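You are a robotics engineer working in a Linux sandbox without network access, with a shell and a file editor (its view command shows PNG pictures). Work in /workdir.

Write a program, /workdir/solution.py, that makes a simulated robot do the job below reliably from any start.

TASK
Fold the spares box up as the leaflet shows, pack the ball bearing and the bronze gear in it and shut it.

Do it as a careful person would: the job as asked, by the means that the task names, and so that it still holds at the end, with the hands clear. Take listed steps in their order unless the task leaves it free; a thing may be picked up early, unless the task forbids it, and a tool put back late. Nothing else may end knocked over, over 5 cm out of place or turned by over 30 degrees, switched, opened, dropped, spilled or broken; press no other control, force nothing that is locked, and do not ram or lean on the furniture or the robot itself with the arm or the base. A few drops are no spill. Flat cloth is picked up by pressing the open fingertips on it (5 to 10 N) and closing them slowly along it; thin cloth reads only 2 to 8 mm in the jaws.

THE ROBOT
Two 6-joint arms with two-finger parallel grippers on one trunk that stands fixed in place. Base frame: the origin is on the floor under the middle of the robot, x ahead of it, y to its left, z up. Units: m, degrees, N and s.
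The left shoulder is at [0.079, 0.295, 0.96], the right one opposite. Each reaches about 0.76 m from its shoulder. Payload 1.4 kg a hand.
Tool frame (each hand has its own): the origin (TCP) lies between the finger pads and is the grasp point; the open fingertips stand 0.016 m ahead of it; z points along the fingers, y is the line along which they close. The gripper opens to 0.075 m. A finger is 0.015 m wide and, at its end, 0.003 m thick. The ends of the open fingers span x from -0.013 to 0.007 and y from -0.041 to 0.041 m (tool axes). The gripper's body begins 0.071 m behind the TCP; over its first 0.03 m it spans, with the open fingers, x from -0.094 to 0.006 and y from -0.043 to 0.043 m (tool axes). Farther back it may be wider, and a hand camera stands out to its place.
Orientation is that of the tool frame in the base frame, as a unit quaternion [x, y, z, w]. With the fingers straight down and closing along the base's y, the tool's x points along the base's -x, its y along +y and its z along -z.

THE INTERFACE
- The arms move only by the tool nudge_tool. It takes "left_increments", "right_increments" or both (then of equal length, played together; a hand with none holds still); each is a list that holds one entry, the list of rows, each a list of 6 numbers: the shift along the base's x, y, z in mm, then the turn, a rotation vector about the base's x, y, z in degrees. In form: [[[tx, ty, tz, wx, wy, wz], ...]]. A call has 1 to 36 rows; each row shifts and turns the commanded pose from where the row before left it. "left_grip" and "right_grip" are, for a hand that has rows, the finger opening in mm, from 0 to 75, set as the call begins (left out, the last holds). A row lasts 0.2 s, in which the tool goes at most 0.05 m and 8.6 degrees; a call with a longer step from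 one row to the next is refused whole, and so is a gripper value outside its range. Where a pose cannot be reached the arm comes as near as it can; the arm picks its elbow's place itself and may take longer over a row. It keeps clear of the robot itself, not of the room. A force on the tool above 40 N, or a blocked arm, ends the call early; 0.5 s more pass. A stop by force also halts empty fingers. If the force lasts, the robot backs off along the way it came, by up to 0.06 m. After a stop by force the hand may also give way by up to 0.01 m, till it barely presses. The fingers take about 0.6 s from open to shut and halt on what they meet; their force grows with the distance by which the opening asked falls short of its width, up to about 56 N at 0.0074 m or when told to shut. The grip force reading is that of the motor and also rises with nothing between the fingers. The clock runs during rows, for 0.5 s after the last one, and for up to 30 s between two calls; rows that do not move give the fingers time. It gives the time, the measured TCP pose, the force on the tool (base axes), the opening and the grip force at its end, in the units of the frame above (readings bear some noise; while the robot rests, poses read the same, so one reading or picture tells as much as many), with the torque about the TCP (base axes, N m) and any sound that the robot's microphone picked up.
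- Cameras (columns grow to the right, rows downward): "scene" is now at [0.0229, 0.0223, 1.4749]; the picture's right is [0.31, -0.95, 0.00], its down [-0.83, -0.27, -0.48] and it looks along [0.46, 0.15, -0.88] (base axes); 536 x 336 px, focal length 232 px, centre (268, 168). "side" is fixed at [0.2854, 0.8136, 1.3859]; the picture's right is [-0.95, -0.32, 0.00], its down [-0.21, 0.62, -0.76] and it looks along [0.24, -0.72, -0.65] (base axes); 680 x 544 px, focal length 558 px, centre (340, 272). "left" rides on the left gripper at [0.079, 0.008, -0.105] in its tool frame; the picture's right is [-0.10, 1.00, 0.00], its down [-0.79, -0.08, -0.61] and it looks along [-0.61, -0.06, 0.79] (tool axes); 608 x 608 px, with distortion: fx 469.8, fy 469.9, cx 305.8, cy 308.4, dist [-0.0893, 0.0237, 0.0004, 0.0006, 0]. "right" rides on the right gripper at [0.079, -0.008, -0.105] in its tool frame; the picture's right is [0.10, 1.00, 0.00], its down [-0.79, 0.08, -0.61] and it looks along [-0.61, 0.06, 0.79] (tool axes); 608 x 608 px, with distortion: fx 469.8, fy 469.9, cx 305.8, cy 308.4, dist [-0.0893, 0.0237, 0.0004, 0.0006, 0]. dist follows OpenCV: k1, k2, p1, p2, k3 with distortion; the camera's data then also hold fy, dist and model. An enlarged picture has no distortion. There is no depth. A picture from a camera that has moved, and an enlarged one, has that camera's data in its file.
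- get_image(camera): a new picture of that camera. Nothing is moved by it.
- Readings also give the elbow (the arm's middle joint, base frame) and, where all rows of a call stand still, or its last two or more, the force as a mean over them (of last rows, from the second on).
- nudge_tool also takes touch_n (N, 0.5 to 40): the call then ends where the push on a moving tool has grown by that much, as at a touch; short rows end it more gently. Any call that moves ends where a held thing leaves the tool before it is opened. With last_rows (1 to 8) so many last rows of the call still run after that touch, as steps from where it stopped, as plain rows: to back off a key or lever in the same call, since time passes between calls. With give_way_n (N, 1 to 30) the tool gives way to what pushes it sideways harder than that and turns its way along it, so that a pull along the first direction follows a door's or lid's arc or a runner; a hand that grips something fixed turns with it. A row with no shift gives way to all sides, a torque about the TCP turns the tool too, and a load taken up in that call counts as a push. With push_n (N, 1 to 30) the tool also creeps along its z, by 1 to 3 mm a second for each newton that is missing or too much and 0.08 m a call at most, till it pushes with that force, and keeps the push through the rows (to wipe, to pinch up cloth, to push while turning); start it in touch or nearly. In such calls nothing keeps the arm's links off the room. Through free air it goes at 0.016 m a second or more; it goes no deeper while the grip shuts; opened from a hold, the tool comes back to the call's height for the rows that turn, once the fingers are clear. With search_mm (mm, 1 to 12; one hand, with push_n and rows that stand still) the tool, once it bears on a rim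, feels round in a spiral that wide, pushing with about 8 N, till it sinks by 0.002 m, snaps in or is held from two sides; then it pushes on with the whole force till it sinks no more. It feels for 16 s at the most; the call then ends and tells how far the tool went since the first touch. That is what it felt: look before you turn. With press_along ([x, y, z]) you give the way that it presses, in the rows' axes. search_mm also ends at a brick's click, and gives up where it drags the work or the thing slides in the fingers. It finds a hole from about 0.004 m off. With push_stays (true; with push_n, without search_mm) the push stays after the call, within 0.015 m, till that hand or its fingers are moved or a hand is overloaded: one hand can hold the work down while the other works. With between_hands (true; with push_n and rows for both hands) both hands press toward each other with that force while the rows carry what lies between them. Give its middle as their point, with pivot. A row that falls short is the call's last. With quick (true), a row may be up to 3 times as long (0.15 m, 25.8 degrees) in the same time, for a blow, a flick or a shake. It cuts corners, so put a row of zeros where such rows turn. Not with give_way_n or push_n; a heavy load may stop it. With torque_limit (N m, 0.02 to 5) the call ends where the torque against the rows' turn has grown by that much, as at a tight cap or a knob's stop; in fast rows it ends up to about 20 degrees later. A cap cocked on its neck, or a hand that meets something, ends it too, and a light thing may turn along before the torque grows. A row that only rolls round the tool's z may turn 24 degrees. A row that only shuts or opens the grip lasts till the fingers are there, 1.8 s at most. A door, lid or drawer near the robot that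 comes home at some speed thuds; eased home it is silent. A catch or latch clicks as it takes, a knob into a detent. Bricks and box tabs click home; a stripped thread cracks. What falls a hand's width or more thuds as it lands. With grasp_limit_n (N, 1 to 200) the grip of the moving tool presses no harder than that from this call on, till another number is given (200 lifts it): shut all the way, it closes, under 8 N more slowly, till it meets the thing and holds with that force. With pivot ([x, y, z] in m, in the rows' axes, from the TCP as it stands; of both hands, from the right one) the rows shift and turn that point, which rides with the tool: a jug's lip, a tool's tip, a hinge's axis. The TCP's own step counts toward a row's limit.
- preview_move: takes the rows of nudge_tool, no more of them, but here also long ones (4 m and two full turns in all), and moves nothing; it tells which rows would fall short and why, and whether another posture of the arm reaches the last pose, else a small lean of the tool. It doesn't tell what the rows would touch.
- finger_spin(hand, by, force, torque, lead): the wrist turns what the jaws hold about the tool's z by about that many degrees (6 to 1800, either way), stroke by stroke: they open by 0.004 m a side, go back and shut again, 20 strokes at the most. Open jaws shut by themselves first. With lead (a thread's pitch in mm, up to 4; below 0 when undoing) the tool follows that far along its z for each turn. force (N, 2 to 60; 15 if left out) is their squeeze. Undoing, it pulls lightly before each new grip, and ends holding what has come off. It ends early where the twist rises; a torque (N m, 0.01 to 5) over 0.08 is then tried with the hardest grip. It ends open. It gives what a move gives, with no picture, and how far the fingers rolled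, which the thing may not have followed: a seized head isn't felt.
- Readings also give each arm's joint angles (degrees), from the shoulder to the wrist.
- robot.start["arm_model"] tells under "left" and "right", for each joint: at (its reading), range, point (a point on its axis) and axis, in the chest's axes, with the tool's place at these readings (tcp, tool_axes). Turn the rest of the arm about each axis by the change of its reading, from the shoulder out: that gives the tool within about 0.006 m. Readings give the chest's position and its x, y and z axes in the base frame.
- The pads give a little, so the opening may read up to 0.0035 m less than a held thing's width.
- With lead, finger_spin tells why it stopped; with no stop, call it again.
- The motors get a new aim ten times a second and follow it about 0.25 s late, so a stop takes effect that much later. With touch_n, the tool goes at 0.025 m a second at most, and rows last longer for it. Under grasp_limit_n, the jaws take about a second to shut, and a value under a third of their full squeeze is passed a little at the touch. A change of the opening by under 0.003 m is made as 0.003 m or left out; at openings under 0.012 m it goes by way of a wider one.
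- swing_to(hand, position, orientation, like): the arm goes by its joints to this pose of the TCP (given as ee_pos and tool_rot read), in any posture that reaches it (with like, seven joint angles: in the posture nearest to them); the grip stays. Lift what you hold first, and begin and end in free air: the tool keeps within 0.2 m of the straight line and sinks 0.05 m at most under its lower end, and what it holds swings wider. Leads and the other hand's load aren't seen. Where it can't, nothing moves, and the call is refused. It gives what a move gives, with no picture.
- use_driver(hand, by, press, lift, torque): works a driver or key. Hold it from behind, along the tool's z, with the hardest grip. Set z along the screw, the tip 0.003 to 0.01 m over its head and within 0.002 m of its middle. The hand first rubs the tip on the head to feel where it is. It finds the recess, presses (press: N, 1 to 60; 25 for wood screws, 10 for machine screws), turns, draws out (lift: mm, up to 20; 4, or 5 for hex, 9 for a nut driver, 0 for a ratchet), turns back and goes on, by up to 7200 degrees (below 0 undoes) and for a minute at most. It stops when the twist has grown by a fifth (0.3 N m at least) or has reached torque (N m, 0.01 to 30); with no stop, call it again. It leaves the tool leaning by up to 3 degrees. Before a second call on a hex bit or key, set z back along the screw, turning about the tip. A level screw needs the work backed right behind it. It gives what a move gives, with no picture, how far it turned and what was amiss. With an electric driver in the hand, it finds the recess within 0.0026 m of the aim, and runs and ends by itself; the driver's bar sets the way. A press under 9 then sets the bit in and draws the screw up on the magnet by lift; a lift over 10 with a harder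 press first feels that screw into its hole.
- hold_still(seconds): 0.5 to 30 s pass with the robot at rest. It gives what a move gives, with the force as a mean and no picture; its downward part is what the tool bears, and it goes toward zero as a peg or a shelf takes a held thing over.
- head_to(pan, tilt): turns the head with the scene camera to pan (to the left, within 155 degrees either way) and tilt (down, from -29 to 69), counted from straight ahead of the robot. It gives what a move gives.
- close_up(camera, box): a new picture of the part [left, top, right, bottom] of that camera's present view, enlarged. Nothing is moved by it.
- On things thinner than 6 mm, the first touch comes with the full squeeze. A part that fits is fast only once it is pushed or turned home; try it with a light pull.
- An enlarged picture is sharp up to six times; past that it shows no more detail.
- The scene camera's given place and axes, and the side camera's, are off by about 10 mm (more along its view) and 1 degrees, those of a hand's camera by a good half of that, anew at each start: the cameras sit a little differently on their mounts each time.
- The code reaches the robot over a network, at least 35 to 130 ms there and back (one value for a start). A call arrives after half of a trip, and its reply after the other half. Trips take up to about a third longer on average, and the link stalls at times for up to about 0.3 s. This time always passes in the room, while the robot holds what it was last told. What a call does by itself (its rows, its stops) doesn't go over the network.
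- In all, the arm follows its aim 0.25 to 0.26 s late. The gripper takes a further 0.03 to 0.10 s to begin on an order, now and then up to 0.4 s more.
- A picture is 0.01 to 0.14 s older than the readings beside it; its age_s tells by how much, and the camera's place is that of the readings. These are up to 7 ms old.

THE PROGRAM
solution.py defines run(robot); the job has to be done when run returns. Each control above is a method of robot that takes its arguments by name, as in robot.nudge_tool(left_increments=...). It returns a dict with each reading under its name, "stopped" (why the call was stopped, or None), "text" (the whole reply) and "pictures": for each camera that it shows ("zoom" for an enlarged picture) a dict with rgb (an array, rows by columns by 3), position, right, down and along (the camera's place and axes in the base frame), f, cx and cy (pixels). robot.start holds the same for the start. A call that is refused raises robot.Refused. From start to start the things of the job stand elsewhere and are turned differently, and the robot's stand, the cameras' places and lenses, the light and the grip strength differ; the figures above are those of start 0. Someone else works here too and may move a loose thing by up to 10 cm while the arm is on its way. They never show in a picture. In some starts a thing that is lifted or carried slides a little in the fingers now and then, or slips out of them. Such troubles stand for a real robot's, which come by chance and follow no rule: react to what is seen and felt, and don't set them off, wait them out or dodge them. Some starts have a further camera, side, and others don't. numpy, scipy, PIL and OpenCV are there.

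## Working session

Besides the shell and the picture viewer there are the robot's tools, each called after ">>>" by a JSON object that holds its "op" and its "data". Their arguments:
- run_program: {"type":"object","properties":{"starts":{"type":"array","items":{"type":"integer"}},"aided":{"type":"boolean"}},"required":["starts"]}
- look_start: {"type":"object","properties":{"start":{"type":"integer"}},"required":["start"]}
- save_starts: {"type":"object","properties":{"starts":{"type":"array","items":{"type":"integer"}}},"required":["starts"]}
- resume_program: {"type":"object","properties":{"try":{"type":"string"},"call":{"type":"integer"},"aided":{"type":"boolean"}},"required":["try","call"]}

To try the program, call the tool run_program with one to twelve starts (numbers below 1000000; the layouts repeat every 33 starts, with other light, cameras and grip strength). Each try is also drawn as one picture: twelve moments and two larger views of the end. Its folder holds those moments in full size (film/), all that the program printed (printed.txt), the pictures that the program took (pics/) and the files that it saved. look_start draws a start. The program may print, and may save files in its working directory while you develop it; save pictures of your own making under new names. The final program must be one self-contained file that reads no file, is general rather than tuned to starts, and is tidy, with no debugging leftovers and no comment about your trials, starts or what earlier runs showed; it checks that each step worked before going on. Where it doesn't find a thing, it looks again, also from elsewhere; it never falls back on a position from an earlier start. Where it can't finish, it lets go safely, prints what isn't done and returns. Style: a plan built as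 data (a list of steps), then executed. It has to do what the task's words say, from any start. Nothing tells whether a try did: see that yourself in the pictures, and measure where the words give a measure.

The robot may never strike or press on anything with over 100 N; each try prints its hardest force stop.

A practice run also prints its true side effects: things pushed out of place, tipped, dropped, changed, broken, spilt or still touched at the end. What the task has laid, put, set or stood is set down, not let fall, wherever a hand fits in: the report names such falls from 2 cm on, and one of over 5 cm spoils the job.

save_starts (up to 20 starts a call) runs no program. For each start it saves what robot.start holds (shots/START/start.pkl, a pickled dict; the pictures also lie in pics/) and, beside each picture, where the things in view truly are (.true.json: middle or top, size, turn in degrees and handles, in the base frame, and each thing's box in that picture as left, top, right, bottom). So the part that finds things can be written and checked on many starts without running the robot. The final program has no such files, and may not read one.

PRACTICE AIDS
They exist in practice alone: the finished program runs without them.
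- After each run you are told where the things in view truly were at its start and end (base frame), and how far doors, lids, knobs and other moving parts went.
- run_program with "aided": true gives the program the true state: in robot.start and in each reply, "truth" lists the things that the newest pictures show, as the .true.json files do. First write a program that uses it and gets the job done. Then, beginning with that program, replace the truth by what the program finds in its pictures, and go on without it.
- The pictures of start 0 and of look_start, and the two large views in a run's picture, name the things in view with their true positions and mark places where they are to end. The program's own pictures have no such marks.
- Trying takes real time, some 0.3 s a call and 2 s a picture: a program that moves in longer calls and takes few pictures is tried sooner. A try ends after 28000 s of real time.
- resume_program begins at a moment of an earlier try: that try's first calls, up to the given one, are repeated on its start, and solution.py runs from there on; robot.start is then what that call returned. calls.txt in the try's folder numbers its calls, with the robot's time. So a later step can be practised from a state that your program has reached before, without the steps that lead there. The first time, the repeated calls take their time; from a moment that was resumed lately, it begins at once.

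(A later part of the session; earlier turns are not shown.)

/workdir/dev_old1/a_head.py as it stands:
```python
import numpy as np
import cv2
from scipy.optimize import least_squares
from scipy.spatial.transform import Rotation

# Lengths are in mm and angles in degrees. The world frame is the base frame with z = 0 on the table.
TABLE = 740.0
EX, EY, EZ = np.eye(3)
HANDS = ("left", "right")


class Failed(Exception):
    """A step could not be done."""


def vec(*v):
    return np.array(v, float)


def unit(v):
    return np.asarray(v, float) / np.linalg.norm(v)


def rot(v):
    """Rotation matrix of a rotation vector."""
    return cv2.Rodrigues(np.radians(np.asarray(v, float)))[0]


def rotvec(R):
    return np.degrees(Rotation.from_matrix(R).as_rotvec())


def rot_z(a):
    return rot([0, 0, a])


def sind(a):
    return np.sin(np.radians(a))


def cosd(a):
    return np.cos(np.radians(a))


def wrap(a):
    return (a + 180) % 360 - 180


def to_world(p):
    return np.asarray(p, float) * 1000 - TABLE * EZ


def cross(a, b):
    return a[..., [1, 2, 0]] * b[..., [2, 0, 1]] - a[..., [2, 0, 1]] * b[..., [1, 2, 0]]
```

```bash
cd /workdir; cat env.sh; wc -l dev/*.py | tail -50; cat dev/h14.py
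```

```text
LIB="dev/a_head.py dev/b_arm.py dev/c_view.py dev/d_rig.py dev/e_box.py dev/f_plan.py dev/g_ops.py dev/x_dbg.py"
    85 dev/a_head.py
   221 dev/b_arm.py
    71 dev/base.py
   126 dev/c_view.py
   184 dev/d_rig.py
    17 dev/e1.py
    11 dev/e2.py
    16 dev/e3.py
    19 dev/e4.py
    12 dev/e5.py
    15 dev/e6.py
    22 dev/e7.py
   103 dev/e_box.py
    16 dev/f1.py
    17 dev/f2.py
    27 dev/f3.py
    20 dev/f4.py
    24 dev/f5.py
    40 dev/f6.py
    14 dev/f7.py
    28 dev/f8.py
   123 dev/f_plan.py
    27 dev/g1.py
    12 dev/g2.py
    25 dev/g3.py
    26 dev/g4.py
    13 dev/g5.py
   718 dev/g_ops.py
    62 dev/h1.py
    47 dev/h10.py
    30 dev/h11.py
    23 dev/h12.py
    31 dev/h13.py
    23 dev/h14.py
    55 dev/h2.py
     8 dev/h3.py
    54 dev/h4.py
    72 dev/h5.py
    67 dev/h6.py
    76 dev/h7.py
    13 dev/h8.py
    32 dev/h9.py
    57 dev/vis0.py
   157 dev/x_dbg.py
  2839 total
DEBUG=1
def steps(L,H,see,plan):
    import traceback
    quiet=lambda *a,**k: None
    for tag,fn,loud,done in plan:
        H.spy=L.look if loud else quiet
        for k in range(2):
            try: fn()
            except Exception as e:
                log('FAILED',traceback.format_exc()[-300:]); L.look('f','left','right'); H.withdraw()
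            see(tag)
            if done is None or done(): break
        else: return
        if tag[0]=='*': L.save(tag[1:]); L.look('p')
def run(robot):
    log('wall',time.strftime('%X'))
    L,H,see=lab(robot,'079_start6/packed')
    see('start'); A=lambda n: H.box.angles[n]
    steps(L,H,see,[
      ('*packed',lambda: H.move_thing('bronze gear',[H.box.at('base',-30,2,3)]),0,None),
      ('*shut',H.shut,1,lambda: A('lid')>80)])
    L.robot.hold_still(seconds=30); see('end')
    log('wall',time.strftime('%X'))
```

>>> {"op": "resume_program", "data": {"try": "079_start6", "call": 1322, "aided": true}}

```text
start 6: the program ran to its end; ended at 2937 s after 115 calls; force stops 0; side effects: spare gear was dropped, not set down; bronze gear was let fall 17 cm into its place; picture: runs/080_start6/film.png
truly, at the start (base frame, m): spares box middle [0.448, 0.044, 0.741], turned -16.0 degrees; ball bearing middle [0.58, -0.178, 0.749], turned -97.0 degrees; spares box inside top [0.449, 0.046, 0.743], turned -16.0 degrees; bronze gear middle [0.361, -0.182, 0.748], turned 30.0 degrees; spares box left side middle [0.353, 0.072, 0.741], turned to 0.0 degrees (shut 90.0, open 0.0); spares box left back ear middle [0.382, 0.167, 0.741], turned to 0.0 degrees (shut 90.0, open 0.0); spares box inner wall middle [0.406, -0.101, 0.741], turned to 0.0 degrees (shut 90.0, open 0.0); spares box left front ear middle [0.325, -0.026, 0.741], turned to -0.0 degrees (shut 90.0, open 0.0); spares box wall top middle [0.413, -0.076, 0.741], turned to -0.0 degrees (shut 90.0, open 0.0); spares box front wall middle [0.42, -0.051, 0.741], turned to -0.0 degrees (shut 90.0, open 0.0); spares box back wall middle [0.477, 0.139, 0.741], turned to -0.0 degrees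 (shut 90.0, open 0.0); spares box left lid wing middle [0.419, 0.257, 0.741], turned to 0.0 degrees (shut 90.0, open 0.0); spares box right front ear middle [0.515, -0.082, 0.741], turned to -0.0 degrees (shut 90.0, open 0.0); spares box lid middle [0.503, 0.229, 0.741], turned to 0.0 degrees (shut 90.0, open 0.0); spares box right side middle [0.544, 0.016, 0.741], turned to 0.0 degrees (shut 90.0, open 0.0); spares box right back ear middle [0.571, 0.111, 0.741], turned to 0.0 degrees (shut 90.0, open 0.0)
truly, at the end (base frame, m): spares box middle [0.426, -0.041, 0.741], turned -11.0 degrees; ball bearing middle [0.461, -0.047, 0.752], turned -96.0 degrees; spares box inside top [0.426, -0.039, 0.743], turned -11.0 degrees; bronze gear middle [0.313, -0.325, 0.748], turned 45.0 degrees; spares box wall top middle [0.412, -0.113, 0.786], turned to 92.4 degrees (shut 90.0, open 0.0); spares box front wall middle [0.411, -0.116, 0.764], turned to 89.4 degrees (shut 90.0, open 0.0); spares box inner wall middle [0.413, -0.109, 0.764], turned to 86.6 degrees (shut 90.0, open 0.0); spares box left lid wing middle [0.368, 0.032, 0.84], turned to 93.1 degrees (shut 90.0, open 0.0); priming bung middle [0.33, 0.605, 0.756], turned -90.0 degrees; spares box lid middle [0.441, 0.035, 0.844], turned to 59.0 degrees (shut 90.0, open 0.0); pump vane middle [0.465, 0.568, 0.758], turned 0.0 degrees; spares box lid flap middle [0.435, 0.007, 0.928], turned to -15.7 degrees (shut 90.0, open 0.0); spares box left side middle [0.351, -0.026, 0.764], turned to 90.9 degrees (shut 90.0, open 0.0); spares box left back ear middle [0.39, 0.041, 0.764], turned to 88.8 degrees (shut 90.0, open 0.0); spares box back wall middle [0.443, 0.048, 0.76], turned to 52.8 degrees (shut 90.0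, open 0.0); black thumb nut middle [0.395, 0.635, 0.747], turned -90.0 degrees
truly, parts that move: spares box left side turns from 90 (shut) to 0 (open) degrees: 0 at the start, 0 to 91 on the way, 90.9 at the end; spares box left back ear turns from 90 (shut) to 0 (open) degrees: 0 at the start, 0 to 107.1 on the way, 88.8 at the end; spares box inner wall turns from 90 (shut) to 0 (open) degrees: 0 at the start, 0 to 86.7 on the way, 86.6 at the end; spares box left front ear turns from 90 (shut) to 0 (open) degrees: -0 at the start, -0 to -0 on the way, -0 at the end; spares box wall top turns from 90 (shut) to 0 (open) degrees: -0 at the start, -0 to 93.2 on the way, 92.4 at the end; spares box front wall turns from 90 (shut) to 0 (open) degrees: -0 at the start, -0 to 89.4 on the way, 89.4 at the end; spares box back wall turns from 90 (shut) to 0 (open) degrees: -0 at the start, -0.3 to 90.8 on the way, 52.8 at the end; spares box left lid wing turns from 90 (shut) to 0 (open) degrees: 0 at the start, 0 to 157.2 on the way, 93.1 at the end
```

```bash
cd /workdir; ./L2 | cut -c1-260 | head -150
```

```text
wall 11:37:10
1324 2724 w788 start box [422, -41, 1] -10.0  BW 34 FLAP 63 RW 97 LW 94
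FAILED            ~~~~~~~~~~~~^^^^^^^^^^^^^^^^^^^^^^^^^^^^^^^^^^^^^^^^^^
  File "solution.py", line 1544, in move_thing
    log('take', name, side, '%.2f' % score, desc(path[1:2]), desc(path[4:5]))
                                                 ~~~~^^^^^
TypeError: 'NoneType' object is not subscriptable

1325 2724.5 h00 f L p[-195.1  342.8  189.2] e[-0.4  0.1 -0.8] F[-0.3 -0.2  1.2] g58.1 R p[ -76.7 -306.4  194.2] e[2.6 0.8 4.2] F[ 1.5 -1.5  0.4] g0.0 box [422, -41, 1] -10.0  BW 34 FLAP 63 RW 97 LW 94
   ## heard: thud
1333 2734 w800 *packed box [422, -41, 1] -10.0  BW 34 FLAP 63 RW 97 LW 94
== saved packed at call 1333
1334 2733.8 h01 p box [422, -41, 1] -10.0  BW 34 FLAP 63 RW 97 LW 94
shut left 1.23 hd  45 lean 46 az  97 hd  50 lean 25 az 110 hd -10 lean 28 az-100
1343 2752.9 h02 push L p[  1.7 164.  116.7] e[ 0.2 -2.1  0.9] F[3.4 1.5 0.1] g0.0 R p[  1.8 -79.4  35.8] e[1.8 1.8 1.6] F[-3.3 -1.4  0.7] g0.0 box [422, -41, 1] -10.0  BW 54 LID 3 FLAP 63 RW 97 LW 94
1345 2754.9 h03 push L p[  1.  123.7 109.4] e[-0.7 -2.3  3.7] F[ 2.7  1.1 -0.1] g0.0 R p[  1.7 -79.3  35.8] e[1.7 1.9 1.6] F[-1.6 -1.6  1.2] g0.0 box [422, -40, 1] -10.0  BW 66 LID 5 FLAP 63 RW 97 LW 94
1347 2756.8 h04 push L p[ 3.  93.4 95.4] e[ 1.3 -2.9  2.5] F[ 0.4  1.2 -0.6] g0.0 R p[  1.9 -79.4  35.8] e[1.9 1.8 1.6] F[-2.8 -1.8  0.2] g0.0 box [422, -40, 1] -10.0  BW 81 LID 6 FLAP 63 RW 97 LW 94
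1349 2758.6 h05 push L p[ 2.8 77.9 84. ] e[ 1.1  2.1 -1.2] F[-1.1  1.8 -0.2] g0.0 R p[  1.9 -79.4  35.7] e[1.9 1.8 1.5] F[-2.  -1.6  1.1] g0.0 box [422, -41, 1] -10.0  BW 91 LID 8 FLAP 63 RW 97 LW 94
1351 2760.2 h06 push L p[-0.  62.8 81.5] e[-2.2  3.  -6. ] F[-1.6  4.   1.3] g0.0 R p[  1.9 -80.3  35.1] e[1.9 0.9 1. ] F[-1.5 -2.8  1.2] g0.0 box [422, -41, 1] -10.0  BW 91 LID 28 FLAP 63 RW 97 LW 94
1353 2762.1 h07 push L p[ 0.1 42.8 78.4] e[-2.7  8.1 -8.4] F[-2.1  3.7  0.6] g0.0 R p[  2.3 -81.3  34.7] e[ 2.3 -0.1  0.5] F[-2.5 -1.1  1.3] g0.0 box [421, -42, 1] -10.0  BW 91 LID 50 FLAP 63 RW 97 LW 94
1355 2763.9 h08 push L p[ 1.6 13.9 84.6] e[-1.1  5.8 -3.4] F[-1.4  2.9  1.1] g0.0 R p[  2.5 -81.8  34.4] e[ 2.5 -0.5  0.2] F[-2.5 -0.5  0.8] g0.0 box [421, -43, 1] -10.0  BW 91 LID 60 FLAP 63 RW 97 LW 94
1357 2765.7 h09 push L p[  3.8 -18.9  92.4] e[ 1.4 -0.7  0.6] F[-2.1  2.5  0.8] g0.0 R p[  2.6 -81.8  34.4] e[ 2.6 -0.6  0.2] F[-1.  -1.1  0. ] g0.0 box [421, -42, 1] -10.0  BW 91 LID 65 FLAP 63 RW 97 LW 94
1359 2767.2 h10 push L p[  3.7 -19.1  92.4] e[ 1.4 -0.9  0.7] F[-0.9  2.1  0.8] g0.0 R p[  2.6 -81.7  34.4] e[ 2.6 -0.5  0.2] F[-2.1 -1.7  0.8] g0.0 box [421, -42, 1] -10.0  BW 91 LID 65 FLAP 63 RW 97 LW 94
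1365 2773.8 h11 up L p[  3.5 -20.3  92.3] e[ 1.2 -2.1  0.6] F[-1.4  1.5  0.5] g0.0 R p[  0.4 -80.3  97.4] e[-0.   0.6  1. ] F[ 2.1  0.2 -0.5] g0.0 box [421, -42, 1] -10.0  BW 91 LID 65 FLAP 63 RW 97 LW 94
1367 2775.7 h12 tuck L p[  2.9 -20.8  92.2] e[ 0.6 -2.6  0.5] F[-0.6  1.4  0.1] g0.0 R p[  0.  -72.7  85.9] e[-0.3  1.   1.9] F[-0.6 -0.5  1.7] g0.0 box [421, -42, 1] -10.0  BW 88 LID 69 FLAP 72 RW 97 LW 94
1369 2777.3 h13 tuck L p[  2.9 -20.9  92.2] e[ 0.6 -2.7  0.4] F[-1.1  1.8  0. ] g0.0 R p[  1.  -58.   80.3] e[1.1 5.6 2.5] F[-3.2 -2.3  0.8] g0.0 box [424, -34, 1] -10.0  BW 85 LID 74 FLAP 83 RW 97 LW 94
1371 2778.7 h14 tuck L p[  2.9 -21.   92.2] e[ 0.6 -2.8  0.4] F[-1.   1.3  0.8] g0.0 R p[  1.  -58.   80.2] e[1.1 5.6 2.4] F[-2.4 -1.8  0. ] g0.0 box [424, -34, 1] -10.0  BW 85 LID 74 FLAP 84 RW 97 LW 94
1373 2781.0 h15 both L p[  0.5 -22.7  78.1] e[-0.7  2.   4. ] F[0.2 3.3 8.7] g0.0 R p[  0.4 -58.5  62.4] e[1.7 7.3 9.6] F[-0.1 -1.8  3.9] g0.0 box [425, -30, 1] -11.0  BW 86 LID 80 FLAP 81 RW 97 LW 94
1375 2782.6 h16 down L p[  0.3 -24.   77.9] e[-0.5  2.4 10.5] F[-0.9  6.  13.3] g0.0 R p[  0.2 -59.2  60.8] e[1.5 6.5 8. ] F[-1.3 -2.   5. ] g0.0 box [425, -30, 1] -11.0  BW 88 LID 77 FLAP 84 RW 97 LW 94
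1377 2784.0 h17 down L p[ -0.3 -23.9  77.1] e[-1.1  2.4  9.8] F[-0.7  6.  15. ] g0.0 R p[  0.2 -59.4  59.9] e[1.5 6.3 7.2] F[-0.9 -3.1  4.2] g0.0 box [425, -30, 1] -11.0  BW 88 LID 77 FLAP 83 RW 97 LW 94
1379 2785.5 h18 down L p[ -0.9 -23.6  76.4] e[-1.7  2.7  9.1] F[-0.5  5.7 16.1] g0.0 R p[  0.1 -59.6  59.6] e[1.4 6.2 6.8] F[-0.9 -3.1  5. ] g0.0 box [425, -30, 1] -11.0  BW 88 LID 78 FLAP 83 RW 97 LW 94
1381 2786.9 h19 down L p[ -1.5 -22.   74.9] e[-2.3  4.4  7.6] F[-1.1  5.3 18.5] g0.0 R p[ -0.  -59.8  58.7] e[1.3 6.  5.9] F[-0.7 -2.8  3.2] g0.0 box [425, -30, 1] -11.0  BW 86 LID 80 FLAP 80 RW 97 LW 94
1383 2789.1 h20 out L p[ -1.4 -22.2  74.5] e[-2.2  4.2  7.2] F[-1.2  3.6 18.2] g0.0 box [425, -30, 1] -11.0  BW 86 LID 80 FLAP 78 RW 97 LW 94
1385 2791.8 h21 press L p[ -2.6 -31.8  50.9] e[-2.5 -3.4  0.7] F[ 0.3  0.4 10.6] g0.0 box [427, -41, 1] -11.0  BW 89 LID 90 FLAP -1 RW 97 LW 94
1390 2826 w959 *shut box [426, -42, 1] -11.0  BW 53 LID 56 FLAP 7 RW 97? LW 93
shut left 0.27 hd  35 lean 20 az 115 hd  35 lean 14 az 136 hd -23 lean 40 az-101
1398 2843.5 h22 push L p[ 2.6 58.1 99.8] e[-0.3 -1.9 -0.7] F[-2.3  3.8  1.2] g0.0 R p[  2.  -81.6  35.6] e[2.  0.5 0.2] F[-1.2 -1.6  0.6] g0.0 box [426, -42, 1] -11.0  BW 67 LID 60 FLAP 7 RW 97 LW 93
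1400 2845.1 h23 push L p[ 1.5 54.3 96.6] e[-1.6  2.7 18.1] F[-1.   5.7 11.8] g0.0 R p[  2.2 -81.7  35.4] e[ 2.2  0.5 -0. ] F[-2.1 -0.6  0.4] g0.0 box [426, -42, 1] -11.0  BW 69 LID 60 FLAP 7 RW 97 LW 92
1402 2846.8 h24 push L p[ 2.2 50.6 93.5] e[-1.2  7.  27.8] F[-3.5  9.8 23.6] g0.0 R p[  2.4 -82.1  34.8] e[ 2.4  0.1 -0.6] F[-1.  -2.7  1.2] g0.0 box [427, -42, 1] -11.0  BW 71 LID 60 FLAP 7 RW 95 LW 91
1404 2848.2 h25 push L p[ 3.2 46.8 93. ] e[-0.1  8.7 24.9] F[-3.6  9.9 19.4] g0.0 R p[  2.7 -82.4  34.5] e[ 2.7 -0.2 -1. ] F[-1.7 -2.5  1.2] g0.0 box [427, -43, 1] -11.0  BW 75 LID 59 FLAP 7 RW 96 LW 94
1406 2849.8 h26 push L p[ 1.7 24.5 55.5] e[ -1.6  -0.9 -18.4] F[-1.9  3.6  1.3] g0.0 R p[  2.8 -83.   33.6] e[ 2.8 -0.9 -1.9] F[-1.5 -2.3  0.2] g0.0 box [425, -42, 1] -11.0  BW 87 LID 87 FLAP -17 RW 98 LW 94
1408 2851.4 h27 push L p[ 1.2  4.  73.5] e[-2.2 -1.3 -9.4] F[-2.7  2.7 -0.1] g0.0 R p[  2.8 -82.9  33.5] e[ 2.8 -0.8 -2. ] F[-0.8 -0.4  1.1] g0.0 box [425, -43, 1] -11.0  BW 86 LID 78 FLAP 5 RW 98 LW 94
1410 2853.3 h28 push L p[  4.  -19.4  94.6] e[ 0.7 -1.6  1.9] F[-2.7  2.1 -0.9] g0.0 R p[  2.9 -82.8  33.6] e[ 2.9 -0.7 -1.9] F[-1.3 -1.1  0.6] g0.0 box [425, -43, 1] -11.0  BW 84 LID 72 FLAP 5 RW 98 LW 94
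1412 2854.8 h29 push L p[  4.1 -19.5  94.1] e[ 0.7 -1.8  1.4] F[-2.8  3.4  0.2] g0.0 R p[  3.  -82.8  33.5] e[ 3.  -0.7 -2. ] F[-2.5 -1.   1.4] g0.0 box [425, -43, 1] -11.0  BW 84 LID 72 FLAP 5 RW 97 LW 94
1415 2858.1 h30 up L p[  3.8 -20.   94. ] e[ 0.4 -2.2  1.3] F[-2.7  2.1 -0.2] g0.0 R p[ -5.5 -72.9 125.1] e[ 0.4 -0.2  0.4] F[-0.8 -0.2  1.7] g0.0 box [425, -43, 1] -11.0  BW 84 LID 72 FLAP 5 RW 97 LW 94
1417 2860.0 h31 tuck L p[  3.7 -20.1  93.7] e[ 0.3 -2.3  1. ] F[-2.4  2.9 -0.4] g0.0 R p[ -2.9 -83.6 106.4] e[-0.4 -2.1 -3.3] F[-1.  -0.2  1. ] g0.0 box [425, -43, 1] -11.0  BW 85 LID 74 FLAP 12 RW 97 LW 94
1419 2862.6 h32 tuck L p[  3.6 -20.3  93.8] e[ 0.3 -2.5  1.1] F[-1.9  2.2 -0.7] g0.0 R p[  4.1 -56.3  83.2] e[1.5 7.9 5.3] F[-2.  -2.4  0.9] g0.0 box [426, -41, 1] -11.0  BW 86 LID 81 FLAP 13 RW 97 LW 94
1421 2864.0 h33 tuck L p[  3.7 -20.4  93.7] e[ 0.3 -2.6  1. ] F[-2.4  2.1 -0.2] g0.0 R p[  4.2 -56.5  83. ] e[1.6 7.7 5.1] F[-0.5 -1.   1.7] g0.0 box [426, -41, 1] -11.0  BW 86 LID 81 FLAP 13 RW 97 LW 94
1423 2866.2 h34 both L p[ -1.7 -22.5  67.7] e[-5.   2.  -7.2] F[-0.6  1.2 -0.2] g0.0 R p[  2.  -61.8  60.4] e[-1.   5.   7.7] F[0.5 0.2 1.6] g0.0 box [426, -40, 1] -11.0  BW 88 LID 88 FLAP 13 RW 97 LW 94
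1425 2867.9 h35 down L p[ -4.9 -19.8  55.3] e[ -7.9   6.5 -12.3] F[ 0.6 -0.4  2.1] g0.0 R p[  1.9 -62.3  57.2] e[-1.1  4.5  4.4] F[ 0.4 -0.2  1.3] g0.0 box [426, -40, 1] -11.0  BW 88 LID 89 FLAP 13 RW 97 LW 94
1427 2870.1 h36 out L p[ -5.2 -19.6  54.5] e[ -8.2   6.7 -13.1] F[0.  1.3 1.6] g0.0 box [426, -40, 1] -11.0  BW 88 LID 89 FLAP 13 RW 97 LW 94
1429 2872.5 h37 press L p[ -6.3 -20.   47.4] e[-8.3  8.4 -1.5] F[ 0.2 -0.1 13.2] g0.0 box [426, -40, 1] -11.0  BW 88 LID 92 FLAP -31 RW 97 LW 94
1434 2906 w1090 *shut box [426, -41, 1] -11.0  BW 53 LID 59 FLAP -16 RW 97? LW 93
1437 2936 w1111 end box [426, -41, 1] -11.0  BW 53 LID 59 FLAP -16 RW 97? LW 93
wall 11:42:36
```

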